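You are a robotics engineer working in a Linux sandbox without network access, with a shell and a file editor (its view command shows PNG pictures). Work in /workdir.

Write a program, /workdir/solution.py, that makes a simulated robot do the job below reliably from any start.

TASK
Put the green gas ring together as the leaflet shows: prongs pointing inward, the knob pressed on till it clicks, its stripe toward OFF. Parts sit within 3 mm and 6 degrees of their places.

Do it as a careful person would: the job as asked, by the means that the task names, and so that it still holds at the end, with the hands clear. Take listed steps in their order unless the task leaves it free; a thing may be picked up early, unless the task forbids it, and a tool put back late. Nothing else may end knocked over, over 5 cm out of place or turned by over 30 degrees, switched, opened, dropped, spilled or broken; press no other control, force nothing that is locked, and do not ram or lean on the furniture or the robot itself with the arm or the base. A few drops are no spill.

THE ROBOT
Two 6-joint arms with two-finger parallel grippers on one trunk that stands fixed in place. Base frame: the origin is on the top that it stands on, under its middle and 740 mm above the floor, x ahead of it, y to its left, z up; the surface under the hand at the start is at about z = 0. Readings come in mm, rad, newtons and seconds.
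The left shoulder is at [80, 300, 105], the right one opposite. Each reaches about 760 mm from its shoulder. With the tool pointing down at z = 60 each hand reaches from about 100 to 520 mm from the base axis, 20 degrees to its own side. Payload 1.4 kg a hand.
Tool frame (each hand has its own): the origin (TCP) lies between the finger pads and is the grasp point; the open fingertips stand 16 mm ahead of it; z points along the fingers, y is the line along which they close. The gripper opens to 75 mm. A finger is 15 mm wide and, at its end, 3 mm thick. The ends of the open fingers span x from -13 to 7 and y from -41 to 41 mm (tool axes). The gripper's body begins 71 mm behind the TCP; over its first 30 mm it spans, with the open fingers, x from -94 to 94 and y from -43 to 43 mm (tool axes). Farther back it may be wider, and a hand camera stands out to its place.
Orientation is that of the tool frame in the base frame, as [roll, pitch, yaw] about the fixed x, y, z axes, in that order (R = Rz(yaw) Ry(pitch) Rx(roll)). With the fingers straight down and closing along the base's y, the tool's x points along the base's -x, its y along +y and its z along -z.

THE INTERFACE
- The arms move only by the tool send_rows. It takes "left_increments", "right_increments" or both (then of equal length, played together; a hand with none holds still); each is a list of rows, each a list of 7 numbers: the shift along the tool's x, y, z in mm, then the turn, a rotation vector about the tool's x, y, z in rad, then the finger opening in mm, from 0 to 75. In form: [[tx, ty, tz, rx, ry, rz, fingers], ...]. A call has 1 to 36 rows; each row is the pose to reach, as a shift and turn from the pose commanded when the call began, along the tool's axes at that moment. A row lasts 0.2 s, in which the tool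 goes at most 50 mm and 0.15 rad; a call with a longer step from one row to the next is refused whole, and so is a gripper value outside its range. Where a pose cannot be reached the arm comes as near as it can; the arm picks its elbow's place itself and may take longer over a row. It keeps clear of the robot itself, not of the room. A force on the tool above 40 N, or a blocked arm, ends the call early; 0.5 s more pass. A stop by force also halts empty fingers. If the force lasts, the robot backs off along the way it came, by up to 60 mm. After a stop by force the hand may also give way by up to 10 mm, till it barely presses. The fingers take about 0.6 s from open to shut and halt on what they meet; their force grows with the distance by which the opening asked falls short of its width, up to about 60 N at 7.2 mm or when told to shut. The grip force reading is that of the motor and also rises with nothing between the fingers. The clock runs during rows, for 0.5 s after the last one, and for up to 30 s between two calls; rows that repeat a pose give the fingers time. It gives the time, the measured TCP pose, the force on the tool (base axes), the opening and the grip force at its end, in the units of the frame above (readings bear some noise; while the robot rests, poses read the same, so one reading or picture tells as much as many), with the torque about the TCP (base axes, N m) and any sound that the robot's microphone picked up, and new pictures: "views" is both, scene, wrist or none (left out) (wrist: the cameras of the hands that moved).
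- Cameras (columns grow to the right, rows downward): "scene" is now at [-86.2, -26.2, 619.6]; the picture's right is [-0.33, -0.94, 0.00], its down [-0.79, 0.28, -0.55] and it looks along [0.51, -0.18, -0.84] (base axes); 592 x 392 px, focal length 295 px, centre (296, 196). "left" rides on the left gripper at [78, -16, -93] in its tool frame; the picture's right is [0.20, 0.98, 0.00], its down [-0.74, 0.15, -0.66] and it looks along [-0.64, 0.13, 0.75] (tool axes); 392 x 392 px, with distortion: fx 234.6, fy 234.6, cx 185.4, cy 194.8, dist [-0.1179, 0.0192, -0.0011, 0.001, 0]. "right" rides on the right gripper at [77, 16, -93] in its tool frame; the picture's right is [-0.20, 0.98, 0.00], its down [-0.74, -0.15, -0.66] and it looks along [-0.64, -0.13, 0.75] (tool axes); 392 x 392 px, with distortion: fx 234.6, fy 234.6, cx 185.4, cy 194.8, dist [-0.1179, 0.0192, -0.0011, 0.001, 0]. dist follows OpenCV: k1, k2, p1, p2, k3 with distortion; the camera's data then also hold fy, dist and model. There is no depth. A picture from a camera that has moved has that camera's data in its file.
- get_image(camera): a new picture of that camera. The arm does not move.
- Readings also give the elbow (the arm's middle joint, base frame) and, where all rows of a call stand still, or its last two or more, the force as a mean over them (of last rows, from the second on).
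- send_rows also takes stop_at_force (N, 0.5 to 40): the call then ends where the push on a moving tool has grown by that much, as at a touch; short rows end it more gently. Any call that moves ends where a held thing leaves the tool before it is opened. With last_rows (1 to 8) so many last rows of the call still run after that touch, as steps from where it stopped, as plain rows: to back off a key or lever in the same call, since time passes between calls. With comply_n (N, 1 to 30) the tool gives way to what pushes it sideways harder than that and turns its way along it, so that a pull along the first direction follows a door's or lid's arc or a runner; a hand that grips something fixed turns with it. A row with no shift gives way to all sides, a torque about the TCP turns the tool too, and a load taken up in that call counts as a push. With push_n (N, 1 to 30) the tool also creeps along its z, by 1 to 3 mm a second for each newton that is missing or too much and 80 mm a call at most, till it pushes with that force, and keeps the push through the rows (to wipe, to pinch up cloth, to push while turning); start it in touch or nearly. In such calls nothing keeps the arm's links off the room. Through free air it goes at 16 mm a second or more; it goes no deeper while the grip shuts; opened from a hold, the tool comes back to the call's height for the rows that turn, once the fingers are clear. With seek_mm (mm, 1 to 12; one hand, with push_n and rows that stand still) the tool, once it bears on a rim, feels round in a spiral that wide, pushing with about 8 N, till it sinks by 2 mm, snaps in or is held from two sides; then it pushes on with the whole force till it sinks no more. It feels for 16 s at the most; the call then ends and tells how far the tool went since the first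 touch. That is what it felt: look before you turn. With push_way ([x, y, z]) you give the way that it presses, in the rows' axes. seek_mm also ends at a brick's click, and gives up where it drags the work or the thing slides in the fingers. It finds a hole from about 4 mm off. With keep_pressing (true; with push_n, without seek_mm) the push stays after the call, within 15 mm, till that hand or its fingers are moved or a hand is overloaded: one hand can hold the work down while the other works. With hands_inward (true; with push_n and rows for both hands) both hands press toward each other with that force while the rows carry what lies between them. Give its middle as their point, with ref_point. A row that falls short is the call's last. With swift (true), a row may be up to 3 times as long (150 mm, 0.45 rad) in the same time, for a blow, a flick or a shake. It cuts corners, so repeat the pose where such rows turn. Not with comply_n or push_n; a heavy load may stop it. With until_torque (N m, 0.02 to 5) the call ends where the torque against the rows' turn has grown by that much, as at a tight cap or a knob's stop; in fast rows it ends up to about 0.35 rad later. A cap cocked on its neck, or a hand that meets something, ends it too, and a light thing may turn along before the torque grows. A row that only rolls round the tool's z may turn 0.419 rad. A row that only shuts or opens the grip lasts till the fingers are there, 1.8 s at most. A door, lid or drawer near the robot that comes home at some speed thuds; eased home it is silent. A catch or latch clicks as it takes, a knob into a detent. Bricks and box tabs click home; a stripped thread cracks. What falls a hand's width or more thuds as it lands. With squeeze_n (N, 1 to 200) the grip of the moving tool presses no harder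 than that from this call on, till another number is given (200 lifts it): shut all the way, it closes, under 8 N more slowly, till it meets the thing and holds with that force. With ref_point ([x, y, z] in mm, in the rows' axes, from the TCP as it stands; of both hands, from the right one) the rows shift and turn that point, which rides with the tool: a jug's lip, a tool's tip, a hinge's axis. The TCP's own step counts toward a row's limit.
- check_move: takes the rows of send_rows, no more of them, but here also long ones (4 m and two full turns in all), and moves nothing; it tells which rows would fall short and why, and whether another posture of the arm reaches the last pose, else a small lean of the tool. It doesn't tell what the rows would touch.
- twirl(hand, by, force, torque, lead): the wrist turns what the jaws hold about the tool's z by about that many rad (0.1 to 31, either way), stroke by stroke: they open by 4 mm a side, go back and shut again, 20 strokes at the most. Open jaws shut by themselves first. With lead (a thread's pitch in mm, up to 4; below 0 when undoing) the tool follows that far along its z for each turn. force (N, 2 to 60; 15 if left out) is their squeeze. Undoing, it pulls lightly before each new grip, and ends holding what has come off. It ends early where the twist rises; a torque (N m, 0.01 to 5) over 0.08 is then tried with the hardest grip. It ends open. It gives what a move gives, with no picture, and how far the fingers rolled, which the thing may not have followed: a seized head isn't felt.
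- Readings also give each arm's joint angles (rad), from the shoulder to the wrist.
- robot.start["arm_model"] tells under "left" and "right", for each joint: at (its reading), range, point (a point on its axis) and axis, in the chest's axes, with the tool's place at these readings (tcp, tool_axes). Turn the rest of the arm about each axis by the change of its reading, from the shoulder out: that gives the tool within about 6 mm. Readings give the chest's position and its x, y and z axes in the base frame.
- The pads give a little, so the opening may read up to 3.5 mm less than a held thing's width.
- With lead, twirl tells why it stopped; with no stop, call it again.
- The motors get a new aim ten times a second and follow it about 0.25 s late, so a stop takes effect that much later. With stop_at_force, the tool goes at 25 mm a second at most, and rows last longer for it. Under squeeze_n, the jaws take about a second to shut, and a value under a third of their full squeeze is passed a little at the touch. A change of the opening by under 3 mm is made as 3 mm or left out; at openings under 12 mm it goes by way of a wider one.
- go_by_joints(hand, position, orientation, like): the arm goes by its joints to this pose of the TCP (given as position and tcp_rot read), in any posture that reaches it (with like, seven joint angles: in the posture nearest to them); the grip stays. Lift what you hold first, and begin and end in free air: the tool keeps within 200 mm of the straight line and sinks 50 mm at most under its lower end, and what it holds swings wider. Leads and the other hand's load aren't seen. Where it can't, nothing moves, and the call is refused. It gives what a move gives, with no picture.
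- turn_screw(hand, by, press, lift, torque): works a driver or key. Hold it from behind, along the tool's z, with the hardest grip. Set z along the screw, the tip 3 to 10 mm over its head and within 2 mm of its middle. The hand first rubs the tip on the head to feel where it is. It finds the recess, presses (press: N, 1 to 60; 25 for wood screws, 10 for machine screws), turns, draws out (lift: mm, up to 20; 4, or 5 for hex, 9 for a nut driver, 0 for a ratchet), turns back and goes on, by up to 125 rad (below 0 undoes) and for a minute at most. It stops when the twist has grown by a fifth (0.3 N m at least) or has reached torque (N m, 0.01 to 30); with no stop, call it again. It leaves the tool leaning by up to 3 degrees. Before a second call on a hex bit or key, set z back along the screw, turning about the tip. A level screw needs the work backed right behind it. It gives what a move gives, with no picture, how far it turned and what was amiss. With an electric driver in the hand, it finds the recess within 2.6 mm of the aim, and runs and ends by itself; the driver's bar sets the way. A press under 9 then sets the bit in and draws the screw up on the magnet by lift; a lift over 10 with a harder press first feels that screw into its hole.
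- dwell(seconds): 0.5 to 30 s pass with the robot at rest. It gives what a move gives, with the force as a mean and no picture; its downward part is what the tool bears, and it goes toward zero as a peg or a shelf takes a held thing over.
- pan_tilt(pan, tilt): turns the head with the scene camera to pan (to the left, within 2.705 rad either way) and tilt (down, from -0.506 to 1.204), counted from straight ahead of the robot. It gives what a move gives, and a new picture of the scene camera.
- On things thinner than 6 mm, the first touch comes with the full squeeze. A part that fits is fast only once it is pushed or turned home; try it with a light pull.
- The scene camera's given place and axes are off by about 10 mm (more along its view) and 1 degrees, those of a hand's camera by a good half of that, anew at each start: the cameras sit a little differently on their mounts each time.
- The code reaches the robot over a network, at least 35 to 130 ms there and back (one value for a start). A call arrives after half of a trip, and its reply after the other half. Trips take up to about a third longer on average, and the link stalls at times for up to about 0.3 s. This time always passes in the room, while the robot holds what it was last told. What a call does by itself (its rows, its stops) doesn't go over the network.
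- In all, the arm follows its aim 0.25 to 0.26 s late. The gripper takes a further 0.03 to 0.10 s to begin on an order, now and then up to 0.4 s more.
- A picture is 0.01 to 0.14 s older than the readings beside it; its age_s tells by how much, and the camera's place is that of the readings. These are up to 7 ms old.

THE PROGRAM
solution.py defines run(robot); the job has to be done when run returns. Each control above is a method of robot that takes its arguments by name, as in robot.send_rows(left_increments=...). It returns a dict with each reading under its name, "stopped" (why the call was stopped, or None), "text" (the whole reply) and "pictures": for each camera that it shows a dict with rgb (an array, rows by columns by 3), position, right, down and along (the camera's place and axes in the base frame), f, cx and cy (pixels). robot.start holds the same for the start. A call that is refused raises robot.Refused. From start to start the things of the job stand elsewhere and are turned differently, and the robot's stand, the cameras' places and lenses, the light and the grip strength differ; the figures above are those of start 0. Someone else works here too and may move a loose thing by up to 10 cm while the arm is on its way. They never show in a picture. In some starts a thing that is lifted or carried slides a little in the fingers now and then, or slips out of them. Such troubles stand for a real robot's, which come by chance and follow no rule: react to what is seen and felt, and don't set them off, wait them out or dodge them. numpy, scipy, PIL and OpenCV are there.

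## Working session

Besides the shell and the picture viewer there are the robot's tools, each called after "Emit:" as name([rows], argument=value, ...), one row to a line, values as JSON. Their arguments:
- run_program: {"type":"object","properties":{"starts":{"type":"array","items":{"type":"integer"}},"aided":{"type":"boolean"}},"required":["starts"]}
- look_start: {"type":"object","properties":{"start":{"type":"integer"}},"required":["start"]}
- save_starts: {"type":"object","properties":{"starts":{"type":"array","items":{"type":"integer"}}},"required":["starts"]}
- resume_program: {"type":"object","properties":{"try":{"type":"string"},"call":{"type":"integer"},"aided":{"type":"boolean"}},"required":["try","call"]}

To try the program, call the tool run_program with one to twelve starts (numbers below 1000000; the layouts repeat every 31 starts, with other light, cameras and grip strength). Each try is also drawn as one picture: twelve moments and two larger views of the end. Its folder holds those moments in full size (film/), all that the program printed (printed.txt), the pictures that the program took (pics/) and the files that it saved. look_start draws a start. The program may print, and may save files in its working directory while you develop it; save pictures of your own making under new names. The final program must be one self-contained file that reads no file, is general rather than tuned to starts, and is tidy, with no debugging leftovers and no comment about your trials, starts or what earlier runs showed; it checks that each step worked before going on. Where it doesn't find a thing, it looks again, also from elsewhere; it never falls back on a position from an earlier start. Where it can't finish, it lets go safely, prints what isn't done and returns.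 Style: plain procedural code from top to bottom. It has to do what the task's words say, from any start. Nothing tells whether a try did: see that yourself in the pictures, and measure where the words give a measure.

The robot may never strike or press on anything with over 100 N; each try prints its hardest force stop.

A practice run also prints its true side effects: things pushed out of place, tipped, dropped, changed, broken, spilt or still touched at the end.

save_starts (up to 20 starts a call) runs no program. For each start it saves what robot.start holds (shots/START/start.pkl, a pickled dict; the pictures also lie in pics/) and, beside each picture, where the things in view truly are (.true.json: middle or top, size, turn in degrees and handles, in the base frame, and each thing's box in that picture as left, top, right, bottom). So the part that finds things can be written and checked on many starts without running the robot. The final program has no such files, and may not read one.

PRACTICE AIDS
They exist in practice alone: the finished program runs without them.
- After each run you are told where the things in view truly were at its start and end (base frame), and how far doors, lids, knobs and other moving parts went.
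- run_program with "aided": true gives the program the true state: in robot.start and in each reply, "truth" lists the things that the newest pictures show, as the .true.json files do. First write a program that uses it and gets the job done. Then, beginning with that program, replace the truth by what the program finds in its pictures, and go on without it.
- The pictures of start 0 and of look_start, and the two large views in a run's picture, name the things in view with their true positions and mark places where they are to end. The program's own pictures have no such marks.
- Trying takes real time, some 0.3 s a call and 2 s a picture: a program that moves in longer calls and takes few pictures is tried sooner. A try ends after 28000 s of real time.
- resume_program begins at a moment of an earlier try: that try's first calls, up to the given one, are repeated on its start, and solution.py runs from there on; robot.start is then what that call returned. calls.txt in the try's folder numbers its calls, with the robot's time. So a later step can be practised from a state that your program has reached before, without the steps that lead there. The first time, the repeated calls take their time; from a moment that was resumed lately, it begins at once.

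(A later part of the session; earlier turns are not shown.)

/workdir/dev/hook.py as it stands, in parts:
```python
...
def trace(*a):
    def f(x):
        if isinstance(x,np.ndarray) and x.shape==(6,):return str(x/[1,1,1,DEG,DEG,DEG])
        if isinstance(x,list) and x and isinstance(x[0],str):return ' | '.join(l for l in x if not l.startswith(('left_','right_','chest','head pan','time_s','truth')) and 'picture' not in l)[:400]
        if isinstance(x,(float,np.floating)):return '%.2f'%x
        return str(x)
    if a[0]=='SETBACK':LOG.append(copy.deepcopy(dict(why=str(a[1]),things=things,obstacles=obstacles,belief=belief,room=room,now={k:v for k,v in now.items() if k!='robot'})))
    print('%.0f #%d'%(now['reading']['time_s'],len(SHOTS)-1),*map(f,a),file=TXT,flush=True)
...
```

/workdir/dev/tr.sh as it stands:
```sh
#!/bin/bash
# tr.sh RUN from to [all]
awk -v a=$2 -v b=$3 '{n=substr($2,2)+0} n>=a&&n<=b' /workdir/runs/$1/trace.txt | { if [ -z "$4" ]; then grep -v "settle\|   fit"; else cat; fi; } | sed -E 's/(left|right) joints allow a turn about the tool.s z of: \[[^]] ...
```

```bash
cd /workdir/dev; cat > q3.py <<'EOF'
import re,glob,sys,numpy as np
for d in sorted(glob.glob(f'/workdir/runs/{sys.argv[1]}*')):
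    print(d[-2:],end='')
    for l in open(d+'/trace.txt'):
        w=l.split()
        if len(w)<3:continue
        if w[2]=='LEG':print('\n   ',w[1],w[3],w[-6:-3],end=' ');Z=[];k=0
        if w[2]=='true':
            V=[np.array(x.split(),float) for x in re.findall(r'\[(.*?)\]',l)];Z.append(V[0]);k+=1
            if k<5 or k%8==0:print('%.0f,%.0f'%(V[0][0],V[0][2]),end=' ')
        if w[2]=='prong' and (k<5 or k%8==0):print('(%.0f%s)'%(float(w[3]),'' if w[6]=='True' else '?'),end=' ')
    print()
EOF
python3 q3.py 026; W=200 ./tr.sh 026_start34 155 160 all | head -24
```

```text
13
    #23 knob ['6.96', '16', '10.40'] 4,14 -2,19 -1,20 -1,19 -2,20 -1,20 -1,19 
    #57 prong ['7.01', '16', '6'] -6,31 (-1) -8,33 (-1) -8,33 (-1) -7,33 (-1) -6,32 (-1) -5,32 (-1) 
    #84 prong ['16', '6', 'stove'] 18,27 (-1) 17,25 (-1) 17,26 (-1) 17,26 (-1) 17,26 (-1) 18,25 (-1) 17,25 (-2) 
    #114 prong ['7.06', '0', '6'] 10,31 (-0) 27,26 (-0) 26,26 (-0) 26,27 (-0) 26,27 (-0) 25,27 (-0) 26,27 (-0) 
    #145 prong ['8', '6', 'rack'] -6,30 (-0) -9,31 (-0) -8,30 (-0) -8,31 (-0) -8,31 (-0) -8,31 (-1) -8,31 (-0) 
    #176 prong ['6.78', '16', '6'] -5,38 (1) -15,42 (1) -15,42 (1) -16,42 (1) -17,41 (1) -18,41 (1) 
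19
    #17 knob ['7.17', '0', '10.40'] 1,16 -1,17 -1,17 2,18 
    #34 knob ['6.94', '8', '10.40'] 2,17 -1,19 1,18 0,18 0,18 0,17 0,16 
    #64 prong ['-10', '6', 'stove'] -22,27 (-1) -23,25 (-1) -24,26 (-1) -23,26 (-1) -23,25 (-1) -23,26 (-2) -23,26 (-1) 
    #92 prong ['6.70', '23', '6'] 25,21 (-1) 27,21 (-1) 27,22 (-1) 26,22 (-1) 27,21 (-1) 27,21 (-1) 27,21 (-1) 
    #126 prong ['-10', '6', 'stove'] -23,27 (-1) -22,26 (-1) -22,26 (-1) -22,26 (-1) -22,26 (-1) -22,26 (-2) -21,27 (-2) 
    #159 prong ['7.29', '0', '6'] -20,29 (-1) -20,29 (-1) -20,29 (-1) -20,30 (-1) -22,29 (-1) -19,29 (-1) -21,29 (-1) 
    #187 prong ['6.24', '8', '6'] -14,31 (-1) -16,32 (-1) -16,32 (-1) -16,32 (-1) -15,32 (-1) 
32
    #25 knob ['6.44', '8', '10.40'] -10,19 -15,20 -16,21 -16,20 -16,20 -16,20 -16,20 
    #59 prong ['0', '6', 'stove'] -30,46 (-1?) -2,46 (16) -2,46 (16) -2,46 (16) -2,46 (16) -1,47 (16) -2,48 (16) 
    #90 prong ['6.73', '23', '6'] 9,29 (-0) 20,26 (-0) 21,26 (-1) 21,26 (-0) 21,26 (-0) 20,26 (-0) 21,26 (-0) 21,25 (-0) 
    #126 prong ['0', '6', 'stove'] -26,29 -24,28 -1,28 (-1) -0,28 (-1) 0,28 (-2) -0,28 (-2) -0,28 (-2) 
    #157 prong ['7.25', '-10', '6'] -34,25 (-1) -41,25 (-1) -40,25 (-1) -40,25 (-1) -41,25 (-2) -42,24 (-2) -41,24 (-2) 
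34
    #22 knob ['8.82', '16', '10.40'] -6,17 -7,23 -6,23 -8,24 -7,23 -7,23 -7,22 
    #55 prong ['6.90', '16', '6'] -19,36 (-1) -20,36 (-1) -20,37 (-1) -19,36 (-1) -19,37 (-1) -18,37 (-1) -18,36 (-1) 
    #86 prong ['16', '6', 'stove'] 28,23 (-1) 19,25 (-1) 20,26 (-1) 20,25 (-1) 21,25 (-1) 21,28 (2) 20,29 (2) 
    #122 prong ['6.93', '16', '6'] -18,33 (-0) -18,34 (-1) -18,35 (-1) -18,34 (-1) -17,34 (-1) -18,35 (-1) -17,35 (-1) 
    #155 prong ['6.77', '8', '6'] 24,27 (-1) 
47
    #29 knob ['12.11', '29', '33.60'] -8,14 -1,10 -1,9 -2,10 -2,9 -2,9 -3,10 
    #65 prong ['6.95', '0', '6'] -26,30 (-2) -21,27 (-2) -20,28 (-2) -21,27 (-2) -20,27 (-2) -19,27 (-2) -20,27 (-2) 
    #94 prong ['6.55', '8', '6'] 22,28 (-0?) 15,28 (-0) 15,28 (0) 16,28 (0) 15,28 (0) 14,29 (0) 15,34 (4) 
    #128 prong ['-10', '6', 'stove'] -30,27 (-1) -23,26 (-1) -24,26 (-1) -24,25 (-1) -24,26 (-1) -24,25 (-1) -22,25 (-1) 
    #160 prong ['7.09', '0', '6'] -25,30 (-0) -19,28 (-0) -19,29 (-0) -20,29 (-0) -18,29 (-0) -19,29 (-0) -19,28 (-0) 
48
    #17 knob ['6.29', '8', '10.40'] -4,19 -2,18 -2,18 -2,18 -2,18 -1,17 -1,18 
    #52 prong ['7.60', '-19', '6'] 17,34 (-1) 13,34 (-2?) 14,34 (-3) 14,34 (-3) 14,34 (-3) 15,34 (-3) 14,34 (-3) 
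    #81 prong ['16', '6', 'stove'] 28,22 (-0) 23,23 (-0) 25,24 (-0) 25,24 (-0) 24,24 (-1) 24,23 (-1) 24,24 (-1) 
    #112 prong ['7.09', '23', '6'] -12,40 (1) -10,39 (2) -11,39 (3) -11,40 (3) -11,40 (2) -11,39 (2) -11,39 (2) 
    #147 prong ['7.64', '8', '6'] 24,26 (-1) 21,27 (-1) 20,28 (-1) 20,28 (-1) 20,27 (-1) 19,28 (-2) 24,26 (-2) 
    #178 prong ['9.72', '8', '6'] 23,25 (-1) 20,26 (-1) 20,26 (-1) 20,26 (-2) 19,26 (-2) 20,26 (-2) 
57
    #22 knob ['49', '10.40', 'None'] 13,12 -4,26 -3,26 -3,26 
    #32 knob ['6.78', '0', '10.40'] 14,16 -8,17 -8,18 -9,17 -8,17 -8,17 -8,17 
    #65 prong ['7.08', '16', '6'] -23,36 (-2) -23,35 (-2) -24,36 (-2) -24,36 (-2) -22,36 (-2) -23,36 (-3) -23,36 (-3) 
    #94 prong ['16', '6', 'stove'] 33,20 (-0) 24,22 (-0) 24,23 (-0) 24,23 (-0) 24,22 (-0) 23,23 (-0) 24,23 (-0) 
    #127 prong ['7.16', '16', '6'] -26,38 (-0) -23,38 (-0) -23,38 (-0) -24,38 (-0) -23,38 (-1) -23,38 (-1) -23,37 (-1) 
    #160 prong ['6.84', '8', '6'] 32,23 (-1) 13,26 (-1) 12,27 (-1) 12,27 (-1) 11,27 (-1) 13,27 (-1) 13,26 (-1) 
    #190 prong ['7.36', '16', '6'] -27,37 (-0) -22,36 (-0) -24,36 (-0) -23,36 (-0) -22,36 (-0) 
70
    #22 knob ['7.52', '29', '10.40'] 7,23 6,19 6,18 5,18 5,19 4,18 4,18 
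    #55 prong ['7.19', '23', '6'] -12,36 (-2) -11,40 (-2) -10,40 (-2) -9,46 (-2?) -9,45 (-3) -9,44 (3) -8,43 (3) 
    #90 prong ['16', '6', 'stove'] 24,23 (-0) 21,24 (-0) 22,24 (-0) 21,24 (-0) 22,24 (-0) 21,24 (-0) 
    #116 prong ['7.21', '23', '6'] -4,51 (17?) -4,53 (17) -2,54 (17) -2,55 (17) -2,54 (17) -2,54 (17) -2,54 (17) 
    #148 prong ['6.76', '8', '6'] 22,26 (-0) 23,24 (-0) 23,24 (-0) 22,25 (-0) 22,24 (-1) 21,25 (-0) 22,25 (-1) 
    #180 prong ['7.36', '23', '6'] -12,39 (-1) -14,39 (1) -13,40 (2) -13,39 (2) -13,39 (2) 
1164 #155    fit 6368 0.63 0.63 403 [ 1.29  0.66  0.22 -0.01 -0.22 -0.2 ]
1164 #155 LEG prong 1 left 6.77 8 6 stove [62. 62.]
1168 #155      settle [ 0.34  0.72 -1.56] [-0.02 -0.1  -0.25 -0.02 -0.07  0.06] 0.12
1172 #155      settle [-0.25  1.13 -0.26] [-0.05 -0.07 -0.25  0.11 -0.04  0.06] 0.12
1176 #155      settle [-0.25  0.13 -0.9 ] [-0.03 -0.1  -0.12  0.02 -0.03  0.06] 0.12
1176 #156    fit 6368 0.59 0.57 488 [ 1.2   2.24  0.76  0.54 -0.4  -0.42]
1180 #156      settle [ 0.32 -0.41  0.85] [-0.04 -0.05 -0.27  0.11 -0.04  0.01] 0.12
1180 #157    fit 6368 0.62 0.60 479 [ 0.3   1.66  0.42  0.49 -0.25 -0.49]
1184 #158    fit 6368 0.61 0.60 485 [ 0.79  1.27  0.99 -0.03 -0.05 -0.18]
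1184 #158 grip prong 1 [ 0.68  0.18 -0.85 -0.46 -0.57 -0.12]
1188 #159    true [24.3  5.  26.8] [ 4.8 -2.6 -1.6] 0 -141.00 5.50
1188 #159    fit 6017 0.62 0.60 328 [ 0.16  1.68  0.32  0.33 -0.38 -0.43]
1188 #159    fit 351 0.54 0.53 129 [ 0.   -0.62  0.01 -0.49  0.    0.27]
1188 #159    prong -0.90 0.05 0.06 True 31.43
1192 #159 STOP stopped in row 8 (left hand): the held thing left the tool;   stopped in row 8 (left hand): the held thing left the tool; 
1192 #159 SETBACK the left arm was stopped: stopped in row 8 (left hand): the held thing left the tool; 
1196 #160    fit 6017 0.54 0.53 479 [ 1.16  0.7   0.52 -0.11 -0.12 -0.14]
1196 #160    fit 351 0.09 0.08 171 [ 1.12  0.67 -1.48 -2.    3.04  0.16]
1196 #160 placed prong 1 0.09 171 [ 1.12  0.67 -1.48 -2.    3.04  0.16]
```

```bash
cd /workdir/runs; for r in 026* 025_start32 025_start47; do echo $r $(grep "LEG knob" $r/trace.txt | tail -1 | cut -d' ' -f5-8); grep -B3 -A2 "SOUND" $r/trace.txt | grep -E "SOUND|press" | sed -E 's/(left|right) joints allow a turn about the tool.s z of: \[[^]]*\] \|?//; s/the commanded pose is now the measured one//g; s/the (left|right) tool went since the first touch/went/g' | cut -c1-190 | sed -E 's/SOUND.*heard: (\w+).*/SOUND \1/'; done; cd ../dev; ls -t *.py | head -40 | tr '\n' ' '; grep -l "plan_prong" *.py
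```

```text
026_start13 right 6.96 16 10.40
349 #56 SOUND snap
362 #56 press  went: [-0.1, -0.4, -1.1] | heard: snap | stopped in row 3 (right hand): it sank and bears again, or is held from two sides;  [-0.7, -0.8, -0.9]
026_start19 left 6.94 8 10.40
380 #63 SOUND snap
391 #63 press  went: [0.3, -0.1, -1.1] | heard: snap | stopped in row 3 (left hand): it sank and bears again, or is held from two sides;  [1.2, -0.9, 1.1]
026_start32 left 6.44 8 10.40
375 #58 press  went: [-0.2, 0.2, -0.3] [-3.8, -3.1, 11.8]
376 #58 SOUND snap
380 #58 press  heard: snap [1.0, 1.7, 29.8]
026_start34 right 8.82 16 10.40
356 #54 SOUND snap
370 #54 press  went: [0.7, 0.1, -1.3] | heard: snap | stopped in row 3 (right hand): it sank and bears again, or is held from two sides;  [1.3, 4.4, 3.3]
026_start47 left 12.11 29 33.60
382 #64 SOUND snap
389 #64 press  went: [-0.2, -0.1, -1.2] | heard: snap | stopped in row 3 (left hand): it sank and bears again, or is held from two sides;  [-0.3, -2.4, 0.6]
026_start48 right 6.29 8 10.40
292 #51 SOUND snap
300 #51 press  went: [0.4, 0.1, -1.1] | heard: snap | stopped in row 3 (right hand): it sank and bears again, or is held from two sides;  [-0.4, 0.4, 2.0]
026_start57 right 6.78 0 10.40
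466 #64 press  went: [-0.3, 0.3, -0.2] [-1.1, -0.9, 10.4]
467 #64 SOUND snap
471 #64 press  heard: snap [1.9, 1.1, 29.8]
026_start70 left 7.52 29 10.40
356 #54 SOUND snap
364 #54 press  went: [0.3, 0.6, -1.1] | heard: snap | stopped in row 3 (left hand): it sank and bears again, or is held from two sides;  [-0.3, 1.1, -1.9]
025_start32 left 6.45 8 10.40
1098 #136 SOUND snap
1108 #136 press  went: [0.5, 0.0, -1.1] | heard: snap | stopped in row 3 (left hand): it sank and bears again, or is held from two sides;  [3.0, 0.8, 4.2]
025_start47 left 10.73 23 33.60
975 #128 SOUND snap
982 #128 press  went: [-0.1, -0.3, -1.1] | heard: snap | stopped in row 3 (left hand): it sank and bears again, or is held from two sides;  [-0.3, -1.2, 1.4]
q3.py q2.py e27.py t6.py q1.py e26.py lint.py kn4.py kn3.py kn2.py kn1.py hook.py h5.py h7.py h6.py h3.py h4.py h2.py h1.py mkh.py t7.py t5.py zw.py zv.py q6.py q5.py sum.py q4.py de6.py v0.py de5.py de4.py de3.py de2.py t4.py t2.py m2.py de1.py ed.py sv.py q5.py
q6.py
t7.py
```

```bash
cd /workdir; wc -l src/*.py; ls dev; cat dev/build.py; cat dev/hook.py; cat dev/t5.py; cat dev/t6.py
```

```text
   88 src/a_geo.py
   56 src/b_arm.py
   68 src/c_mesh.py
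   89 src/d_shapes.py
  237 src/e_fit.py
   99 src/f_belief.py
   91 src/g_room.py
  235 src/h_move.py
  195 src/j_plan.py
  104 src/k_a_prong.py
  284 src/k_hand.py
  284 src/l_find.py
  149 src/m_run.py
 1979 total
build.py
cal1.py
cal2.py
data.py
de1.py
de2.py
de3.py
de4.py
de5.py
de6.py
e1.py
e2.py
e26.py
e27.py
e3.py
e4.py
e5.py
e6.py
ed.py
fi0.py
fi1.py
h1.py
h2.py
h2_0.pkl
h2_1.pkl
h3.py
h4.py
h5.py
h6.py
h7.py
held.pkl
hook.py
k1.py
k2.py
k3.py
k4.py
k5.py
k6.py
kn.pkl
kn1.py
kn2.py
kn3.py
kn4.py
lay.py
lint.py
m2.py
mkh.py
mont.py
o0.txt
o1.txt
pa1.pkl
pa1.py
pa2.py
pr1.py
pv.py
q1.py
q2.py
q3.py
q4.py
q5.py
q6.py
sc1.py
sc2.py
src_bak3
src_bak4
src_bak5
st1.py
st2.py
st3.py
sum.py
sum.sh
sv.py
t1.py
t2.py
t3.py
t4.py
t5.py
t6.py
t7.py
tr.sh
tx.py
v0.py
x_base.py
x_kin.py
x_look.py
xl.py
zv.py
zw.py
import sys,glob
s=''.join(open(f).read() for f in sorted(glob.glob('/workdir/src/*.py')))
for f in sys.argv[1:]: s+='\n\n'+open('/workdir/dev/'+f).read()
s=s.rstrip('\n')+'\n'
compile(s,'solution.py','exec');open('/workdir/solution.py','w').write(s);print(len(s.splitlines()),'lines')
import pickle,time,copy
np.set_printoptions(precision=2, suppress=True, linewidth=200)
SHAPES={};LOG=[];SHOTS=[];TXT=open('trace.txt','w')
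def trace(*a):
    def f(x):
        if isinstance(x,np.ndarray) and x.shape==(6,):return str(x/[1,1,1,DEG,DEG,DEG])
        if isinstance(x,list) and x and isinstance(x[0],str):return ' | '.join(l for l in x if not l.startswith(('left_','right_','chest','head pan','time_s','truth')) and 'picture' not in l)[:400]
        if isinstance(x,(float,np.floating)):return '%.2f'%x
        return str(x)
    if a[0]=='SETBACK':LOG.append(copy.deepcopy(dict(why=str(a[1]),things=things,obstacles=obstacles,belief=belief,room=room,now={k:v for k,v in now.items() if k!='robot'})))
    print('%.0f #%d'%(now['reading']['time_s'],len(SHOTS)-1),*map(f,a),file=TXT,flush=True)
_snap=snap
def snap(hand):
    s=_snap(hand);s['n']=len(SHOTS);h=now['held'].get(hand)
    SHOTS.append(dict(shot={k:v for k,v in s.items()},fits=[],truth=TRUTH[0],tool=tool(hand),held=h and dict(name=h['name'],pose=h['pose']),t=now['reading']['time_s']))
    if h and TRUTH[0]:
        c=apply(tool(hand)@h['pose'],sum(bounds(h['shape']))/2)
        ts=[t for t in TRUTH[0] if h['name'].split()[0] in t['name'].replace('gas ring','')]
        if ts:
            t=min(ts,key=lambda t:norm(c-t['centre']));trace('   true',apply(inv(tool(hand)),t['centre']).round(1),(t['centre']-c).round(1),t.get('tilt'),t.get('yaw'),reading(hand,'gripper_width'))
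    return s
TRUTH=[None];T0=time.time();CAP=2600;MAXSET=7
class Abort(Exception):pass
class Spy:
    def __init__(s,r):s.r=r;s.Refused=r.Refused;s.start=r.start;TRUTH[0]=r.start.get('truth')
    def __getattr__(s,k):
        def f(**kw):
            if time.time()-T0>CAP or now.get('setbacks',0)>=MAXSET:raise Abort()
            x=getattr(s.r,k)(**kw)
            if x.get('truth'):TRUTH[0]=x['truth']
            if 'reading' in now and any(w in x['text'] for w in ('sound','heard','click','thud')):trace('SOUND',k,x['text'].split('\n'),[q for q in x if not q.startswith(('left','right'))])
            return x
        return f
_locate=locate
def locate(shot,shape,guess,cov,blockers=(),**k):
    f=_locate(shot,shape,guess,cov,blockers,**k)
    if 'camera' in shot and 'tries' in k:return f
    if 'n' in shot:SHOTS[shot['n']]['fits'].append(dict(shape=SHAPES.setdefault((len(shape['edges']),float(shape['edges'][:,:3].sum())),shape),free=np.packbits(shot['free']),guess=guess,cov=cov,blockers=[b.astype(np.float32) for b in blockers],fit=f,C=camera_of(shot) if 'hand' in shot else None))
    trace('   fit',len(shape['edges']),*(('None',) if f is None else (f['share'],f['merit'],int(f['amount']),twist_to(guess,f['pose']))))
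    return f
def dump(): pickle.dump(dict(log=LOG,shots=SHOTS),open('log.pkl','wb'))
_take_aim=take_aim
def take_aim(hand):
    r=now['reading']
    if r.get('stopped') or 'out of reach' in r['text']:trace('STOP',r.get('stopped'),r['text'].split('\n'))
    _take_aim(hand)
_in_reach=in_reach
def in_reach(hand,aims):
    ok=_in_reach(hand,aims)
    if not ok:trace('  no reach',hand,inverse(hand,aims[-1]).round(2).tolist(),len(aims),now['why'][:200])
    return ok
_run=run
_survey=survey
def survey():
    S=_survey()
    for s in S[:6]:s['n']=len(SHOTS);SHOTS.append(dict(shot=dict(s),fits=[],t=now['reading']['time_s']))
    return S
_find=find
def find(name):
    trace('FIND',name);_find(name);trace('FOUND',name,where(name)[:2,3].round(),round(yaw_of(where(name))/DEG))
_find_stove=find_stove
def find_stove():
    trace('FIND stove');_find_stove();trace('FOUND stove',' '.join('%s %.0f,%.0f'%(n[:2],*where(n)[:2,3]) for n in things if not things[n]['on']))
def run(robot):
    global T0
    T0=time.time()
    try:_run(Spy(robot))
    except Abort:print('aborted',round(time.time()-T0))
    finally:
        trace('real',round(time.time()-T0),'cpu',round(time.process_time()))
        LOG.append(copy.deepcopy(dict(why='end',things=things,obstacles=obstacles,belief=belief,room=room,now={k:v for k,v in now.items() if k!='robot'})));dump()
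ORDER[:]=["knob",*PRONGS]
CAP=1500
RNG=[None]
def shivering(hand,poses,strengths):
    aims=[]
    for i,(T,a) in enumerate(zip(poses,strengths)):
        q=np.clip(joints_for(hand,T)+now["sag"][hand],LOWEST,HIGHEST)
        shiver=SHIVER*np.minimum(1,np.minimum(q-LOWEST,HIGHEST-q)/np.abs(SHIVER))*np.clip(fold_gap(hand,q,span(hand))/15,0.4,1)
        aims.append(forward(hand,q+a*(-1)**i*shiver))
    move(hand,aims)
def lineup2(hand,site):
    held=now["held"][hand];low=kind_of(held["name"])["entry"]+4.5
    for look in range(6):
        seat,miss=see_miss(hand,site)
        trace("align",held["name"],miss)
        if low-3.5<miss[2]<low+5 and norm(miss[:2])<2 and norm(miss[3:]*[1,1,.5])<1.2*DEG:break
        if miss[2]>low+22 or norm(miss[:2])>5:settle(hand,pose((low+12)*UP)@seat@inv(held["pose"]),3,held["pose"][:3,3])
        else:settle(hand,pose(low*UP)@seat@inv(held["pose"]),1.5,held["pose"][:3,3])
    return seat
def trial(hand,site):
    rng=RNG[0];held=now["held"][hand];name=held["name"];entry=kind_of(name)["entry"];low=entry+4.5
    seat=lineup2(hand,site);P=inv(held["pose"])
    dx,dy=rng.choice([0,0,0,1.5,-1.5,3,-3]),rng.choice([0,0,1,-1,2,-2])
    at=lambda h,r=0,f=0:seat@pose([dx+r*np.cos(f),dy+r*np.sin(f),h])@P
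    felt=lambda:twist_to(seat,tool(hand)@held["pose"])
    if rng.random()<0.12:
        settle(hand,at(low),0.6,held["pose"][:3,3]);m0=felt()
        press(hand,6,seek_mm=3);m1=m2=felt();tag='A 0 0 0'
    else:
        a,d,r=rng.choice([.35,.6,.9]),rng.choice([4,8]),rng.choice([2.5,5])
        shivering(hand,[at(h) for h in np.r_[[low]*4,np.linspace(low,entry-d,14),entry-d,entry-d]],[a]*17+[a*.6,a*.3,0]);m1=m0=felt()
        if m1[2]>entry-2:
            u=np.linspace(0,1,36)
            shivering(hand,[at(entry-d,r*min(1,1.3*t,(1-t)*8),t*6*np.pi) for t in u],[a]*33+[a*.6,a*.3,0])
        m2=felt();tag='W %.2f %d %.1f'%(a,d,r)
    _,miss=see_miss(hand,site)
    trace('TRIAL',name.split()[0],hand,round(-np.arcsin(held['grip']['pose'][2,0])/DEG),site['on'],tag,float(dx),float(dy),m0,m2,miss)
    if miss[2]<entry-2 and rng.random()<.5:
        shivering(hand,[seat@pose([0,0,h])@P for h in np.r_[np.linspace(miss[2],-3,12),[-3]*6]],[.6]*15+[.4,.2,0])
        _,miss=see_miss(hand,site);trace('DOWN',name.split()[0],felt(),miss)
    slide(hand,(entry+7-miss[2])*UP)
_put=put
def put(hand,site):
    name=now["held"][hand]["name"]
    if RNG[0] is None:RNG[0]=np.random.default_rng(int(1e3*abs(where('stove')[0,3])))
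    if site["on"] and now["held"][hand]["tries"]==1:
        s=carry(hand,site)
        for k in range(8 if name=='knob' else 7):trial(hand,s)
        now["held"][hand]["presses"]=0
    _put(hand,site)
def final_check():pass
_begin=begin
def begin(robot):
    _begin(robot);now["searched"]|={"dish","head","ring","cap"}
```

```bash
cd /workdir; cat src/k_hand.py
```

```text
# ---------------------------------------------------------------------------
# Taking a part and putting it down, by what the hand's camera shows
# ---------------------------------------------------------------------------

SHIVER = np.array([0.6, 1.3, -1.3, 1.1, 1.1, 1.1]) * DEG


def settle(hand, T, mm=0.8, point=(0, 0, 0)):
    """Brings a point of the tool to its place at T. A dying shiver undoes the joints' friction; their sag is aimed off."""
    goal = joints_for(hand, T)
    for _ in range(4):
        q = np.clip(goal + now["sag"][hand], LOWEST, HIGHEST)
        shiver = SHIVER * np.minimum(1, np.minimum(q - LOWEST, HIGHEST - q) / np.abs(SHIVER))
        shiver *= np.clip(fold_gap(hand, q, span(hand)) / 15, 0.4, 1)
        aims = [forward(hand, q + a * (-1) ** i * shiver) for i, a in enumerate(np.r_[np.linspace(0.9, 0.1, 14), 0, 0])]
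        move(hand, line(now["aim"][hand], aims[-1]) + aims)
        now["sag"][hand] = np.clip(now["sag"][hand] + 0.5 * (goal - joints(hand)), -1.2 * DEG, 1.2 * DEG)
        miss = apply(T, point) - apply(tool(hand), point)
        trace("     settle", miss, now["sag"][hand] / DEG * [1, 1, 1, DEG, DEG, DEG], leeway(q))
        if norm(miss * [1, 1, 0.4]) < mm:
            break


def slide(hand, shift, mm=4.0):
    """Shifts the tool in a straight line from where it is aimed."""
    T = true_tool(hand, inverse(hand, now["aim"][hand]))
    aims = [aim_for(hand, U) for U in line(T, pose(shift) @ T, mm)]
    move(hand, aims + aims[-1:])


def rack_near(shot, T):
    """The rack's slots look alike: this is T, or a place one slot along that fits the picture clearly better."""
    def merit(y):
        fit = locate(shot, loaded("rack"), inv(camera_of(shot)) @ T @ pose([0, y, 0]), spread(6, 6, 4, 1, 1, 2.5), tries=2)
        return (fit["merit"] if fit else 0) + 0.05 * (y == 0)

    return T @ pose([0, max((0, SLOT_PITCH, -SLOT_PITCH), key=merit), 0])


def see_base(shot, base):
    """Where the stove or the rack is, as this picture shows it."""
    shot, slot = without_load(shot), "stove" if base == "stove" else "loose"
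    if base == "rack":
        suppose(slot, rack_near(shot, where("rack")), on_table(6, 2.5))
    fit = sight_standing(shot, slot, loaded(base), 0.27 if base == "stove" else 0.45)
    if fit is None:
        raise Lost(base)
    note(base, place_of(slot))
    return camera_of(shot) @ fit["pose"]


def see_thing(shot, name, mm):
    """Where a part is, as this picture shows it, if it is within about mm of where it was."""
    site = things[name]
    if site["on"]:
        return see_base(shot, site["on"]) @ site["pose"]
    suppose("loose", site["pose"], spread(mm, mm, 3, 0.001, 0.001, 0.1 if kind_of(name)["round"] else 2 * mm))
    fit = sight_standing(shot, "loose", shape_of(name), 0.42)
    if fit is None:
        raise Lost(name)
    note(name, flat(*place_of("loose")[:2, 3], yaw_of(place_of("loose"))))
    if name == "knob" and turned_round(shot, fit["pose"]):
        raise Lost(name)
    return camera_of(shot) @ fit["pose"]


def turned_round(shot, T):
    """Whether the knob at T (camera frame) shows its stripe at the wrong end of the fin."""
    points = np.array([[[(s * x, y, 26.9) for y in np.linspace(-2.5, 2.5, 7)] for x in range(5, 13)] for s in (1, -1)])
    grey = sample(brightness(shot, shape_of("knob"), 0.6), project(shot, apply(T, points)).reshape(16, 7, 2))
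    stripe, plain = np.median(grey.max(1).reshape(2, 8), axis=1)
    return stripe < plain and unit(inv(T)[:3, 3] - 26.9 * UP)[2] > 0.35


def holding(hand):
    return reading(hand, "gripper_width") > 0.45 * now["held"][hand]["grip"]["width"]


def see_held(hand, site, pressed=False):
    """Updates where the part sits in the hand, and gives the pose of the site under it, from a new picture."""
    held, shot, blockers = now["held"][hand], snap(hand), []
    if not holding(hand):
        raise Setback(f"the {held['name']} has left the fingers")
    base = see_base(shot, site["on"]) if site["on"] else np.eye(4)
    behind = inv(camera_of(shot)) @ base
    if held["grip"]["width"] == PRONG_THICKNESS:
        follow_prong(shot, held, behind @ site["pose"], pressed)
        return base @ site["pose"]
    if site["on"]:
        own = apply(inv(mount(hand)) @ held["pose"], held["shape"]["triangles"])
        shot["free"] = shot["free"] & ~lined(shot, loaded(site["on"]), behind, [own])
        blockers = [apply(behind, loaded(site["on"])["triangles"])]
    follow_part(shot, held, blockers, pressed)
    return base @ site["pose"]


def follow_part(shot, held, blockers, pressed):
    """Fits the held part where it was in the fingers and farther off; it has slid if that explains the picture better."""
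    hand = shot["hand"]
    doubt = held["doubt"] + (in_fingers(held, 0.5, 0.7) if pressed else in_fingers(held, 0.15, 0.15))
    wide = doubt + in_fingers(held, 0.8, 3.5) + spread(0, 0, 5, 0, 0, 0)
    fit, slid = (locate(shot, held["shape"], inv(mount(hand)) @ held["pose"], covariance, blockers) for covariance in (doubt, wide))
    trace("   held", held["name"], *[f["share"] if f else None for f in (fit, slid)])
    if slid and slid["merit"] > max(0.45, fit["share"] + 0.03 if fit else 0):
        trace("SLID", held["name"], twist_to(inv(mount(hand)) @ held["pose"], slid["pose"]))
        fit, doubt = slid, wide
    if fit and fit["merit"] > 0.35:
        held.update(pose=mount(hand) @ fit["pose"], doubt=np.linalg.inv(np.linalg.inv(doubt) + 0.5 * fit["information"]))


def in_fingers(held, mm, degrees):
    """The covariance of a held part's pose, which the pads leave free mainly within their plane."""
    A = adjoint(inv(held["pose"]))
    across, twist = min(mm, 0.6), min(degrees, 2.5 if held["name"] == "dish" else 1.0)
    return A @ spread(mm, across, mm, twist, degrees, twist) @ A.T


def approach(name, site, choices):
    """Goes to look at a part from above the first of these legs' grips that the robot finds in reach."""
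    for leg in choices[:60]:
        hand, grip = leg["hand"], leg["grip"]
        park(other(hand))
        set_fingers(hand, grip["opening"])
        hold, leave = (in_room(s) @ pose(R=rz(turn)) @ grip["pose"]
                       for s, turn in ((things[name], leg["turn"]), (site, leg["last_turn"])))
        near = pose(rise_at(name, things[name]) * UP) @ hold
        inward = pose(4 * unit((foot(hand) - hold[:3, 3]) * [1, 1, 0]) - 2 * UP)
        if (can_stand(hand, pose(rise_at(name, site) * UP) @ leave, leave)
                and travel(hand, raised(hand, joints_for(hand, near), 35), [aim_for(hand, T) for T in (near, inward @ hold)])):
            return leg
    raise Setback(f"no way to take the {name}")


def take(name, leg, site):
    hand, grip = leg["hand"], pose(R=rz(leg["turn"])) @ leg["grip"]["pose"]
    rise = rise_at(name, things[name]) * UP
    T = where(name)
    for _ in range(4):
        settle(hand, pose(rise) @ T @ grip, 0.8)
        T = see_thing(snap(hand), name, 3)
        miss = twist_to(pose(rise) @ T @ grip, tool(hand))
        if norm(miss[:2]) < 1.2 and norm(miss[3:]) < 1.2 * DEG:
            break
    for _ in range(3):
        shift = (T @ grip)[:3, 3] - tool(hand)[:3, 3]
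        if abs(shift[2]) > 0.6:
            slide(hand, shift * [0, 0, 1])
    for _ in range(3):
        T = see_thing(snap(hand), name, 1.5)
        off = twist_to(tool(hand), T @ grip)
        trace("grip", name, off)
        if norm(off[:3]) < 2.4 or norm(off[:3]) > 10:
            break
        settle(hand, T @ grip, 1.2)
    if norm(off[:3]) > 3.5:
        raise Setback(f"the fingers do not come round the {name}")
    set_fingers(hand, 0)
    width = reading(hand, "gripper_width")
    if width < 1.4 or abs(width - leg["grip"]["width"]) > 3.8:
        raise Lost(name)
    inside = nudge(np.eye(4), off * [1, 0, 1, 0, 1, name == "knob" and leg["grip"]["width"] > 20]) @ inv(grip)
    held = now["held"][hand] = dict(name=name, shape=shape_of(name), grip=leg["grip"], pose=inside,
                                    sites=(site, things[name]), tries=0, sure=True, snaps=now["snaps"])
    held["doubt"] = in_fingers(held, 1.2, 1.5)
    if leg["grip"]["width"] == PRONG_THICKNESS:
        begin_prong(held)
    forget(name)
    slide(hand, rise + 3 * UP)
    see_held(hand, held["sites"][1])


def carry(hand, site):
    """Brings the held part over a site and gives its place there, turned as suits the arm."""
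    held = now["held"][hand]
    name, grip = held["name"], dict(held["grip"], pose=inv(held["pose"]))
    park(other(hand))
    for _, turn in stances(hand, name, site, [grip], 0)[0][:8]:
        seat = site["pose"] @ pose(R=rz(turn))
        hold = in_room(dict(site, pose=seat)) @ grip["pose"]
        near = pose(rise_at(name, site) * UP) @ hold
        if travel(hand, raised(hand, joints_for(hand, near), 25), [aim_for(hand, T) for T in (near, hold)]):
            return dict(site, pose=seat)
    raise Setback(f"no way to carry the {name}")


def see_miss(hand, site, pressed=False):
    """The site's pose and how far the held part is from it, as a new picture shows them."""
    seat = see_held(hand, site, pressed)
    return seat, twist_to(seat, tool(hand) @ now["held"][hand]["pose"])


def line_up(hand, site):
    """Holds the part just over its place."""
    held = now["held"][hand]
    low = (kind_of(held["name"])["entry"] if site["on"] else 3) + 4.5
    for look in range(8):
        seat, miss = see_miss(hand, site)
        trace("align", held["name"], miss)
        if low - 3.5 < miss[2] < low + 3 and norm(miss[:2]) < 0.7 and norm(miss[3:] * [1, 1, 0.5]) < 0.9 * DEG:
            break
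        if miss[2] > low + 22 or norm(miss[:2]) > 5 or (look < 2 and miss[2] > low + 5 and not held["sure"]):
            settle(hand, pose((low + 12) * UP) @ seat @ inv(held["pose"]), 3, held["pose"][:3, 3])
        else:
            settle(hand, pose(low * UP) @ seat @ inv(held["pose"]), 0.6, held["pose"][:3, 3])


def press(hand, force, **options):
    """Lowers the tool till it pushes straight down with that force."""
    T = tool(hand)
    way = twist_to(aim_for(hand, T), aim_for(hand, pose(-UP) @ T))[:3]
    call("send_rows", **rows_to(hand, [now["aim"][hand]] * (3 if options else 14)), push_n=force,
         push_way=list(map(float, way)), **options)
    trace("press", now["reading"]["text"].split("\n"), reading(hand, "contact_force"))
    take_aim(hand)


def let_go(hand, site):
    held = now["held"].pop(hand)
    set_fingers(hand, min(held["grip"]["opening"], held["grip"]["width"] + (14 if held["grip"]["width"] < 60 else 7)))
    note(held["name"], site["pose"], site["on"])
    slide(hand, (kind_of(held["name"])["clear"] + 2 - 0.7 * max(held.get("slid", 0), 0)) * UP)


def clicked(hand):
    held = now["held"][hand]
    return held["name"] == "knob" and now["snaps"] > held["snaps"]


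def put(hand, site):
    """Sets the held part down. On the stove or rack it feels for the seat, and a tight part then gets a firm push."""
    name = now["held"][hand]["name"]
    site, entry, push = carry(hand, site), kind_of(name)["entry"], kind_of(name)["push"]
    if not site["on"]:
        line_up(hand, site)
        press(hand, 2)
        return let_go(hand, site)
    for width in (3, 4, 3, 5):
        line_up(hand, site)
        press(hand, push, seek_mm=width)
        if push > LIGHT_PUSH and not clicked(hand):
            press(hand, push)
        if clicked(hand):
            trace("after", name, np.zeros(6))
            return let_go(hand, site)
        _, miss = see_miss(hand, site, True)
        trace("after", name, miss)
        if name != "knob" and miss[2] < 0.45 * entry + 0.5 and norm(miss[:2]) < 5 and norm(miss[3:5]) < 5 * DEG:
            return let_go(hand, site)
        slide(hand, (entry + 8 - miss[2]) * UP)
    raise Setback(f"the {name} does not go into its place")


def see_placed(shot, name, site):
    """The fit of a part at a site on the stove or rack, with how far it is from there; None if that is out of sight."""
    base = inv(camera_of(shot)) @ see_base(shot, site["on"])
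    blockers = [apply(base, loaded(site["on"], name)["triangles"])]
    fit = locate(shot, shape_of(name), base @ site["pose"], spread(2, 2, 3, 3, 3, 0.1 if kind_of(name)["round"] else 4), blockers)
    if fit is None or fit["amount"] < 25:
        return None
    fit["miss"] = twist_to(base @ site["pose"], fit["pose"])
    trace("placed", name, fit["share"], int(fit["amount"]), fit["miss"])
    return fit


def check_placed(name, shot):
    """Makes sure that a part sits as it should, looking from elsewhere as long as there is doubt."""
    site, fits = things[name], []
    for look in range(3):
        shot = look_at(in_room(site)[:3, 3], 190) if look else shot
        if shot and (fit := see_placed(shot, name, site)):
            if fit["share"] > 0.33 and np.abs(fit["miss"][:3]).max() < 3 and norm(fit["miss"][3:5]) < 5 * DEG:
                return
            fits.append(fit)
    if len(fits) < 2:
        return
    best = max(fits, key=lambda fit: fit["share"])
    if best["share"] < 0.33:
        raise Lost(name)
    note(name, nudge(site["pose"], best["miss"] * [1, 1, 1, 0, 0, 0]), site["on"])
    if site["on"] == "stove":
        now["amiss"].add(name)
    raise Setback(f"the {name} does not sit right")
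```

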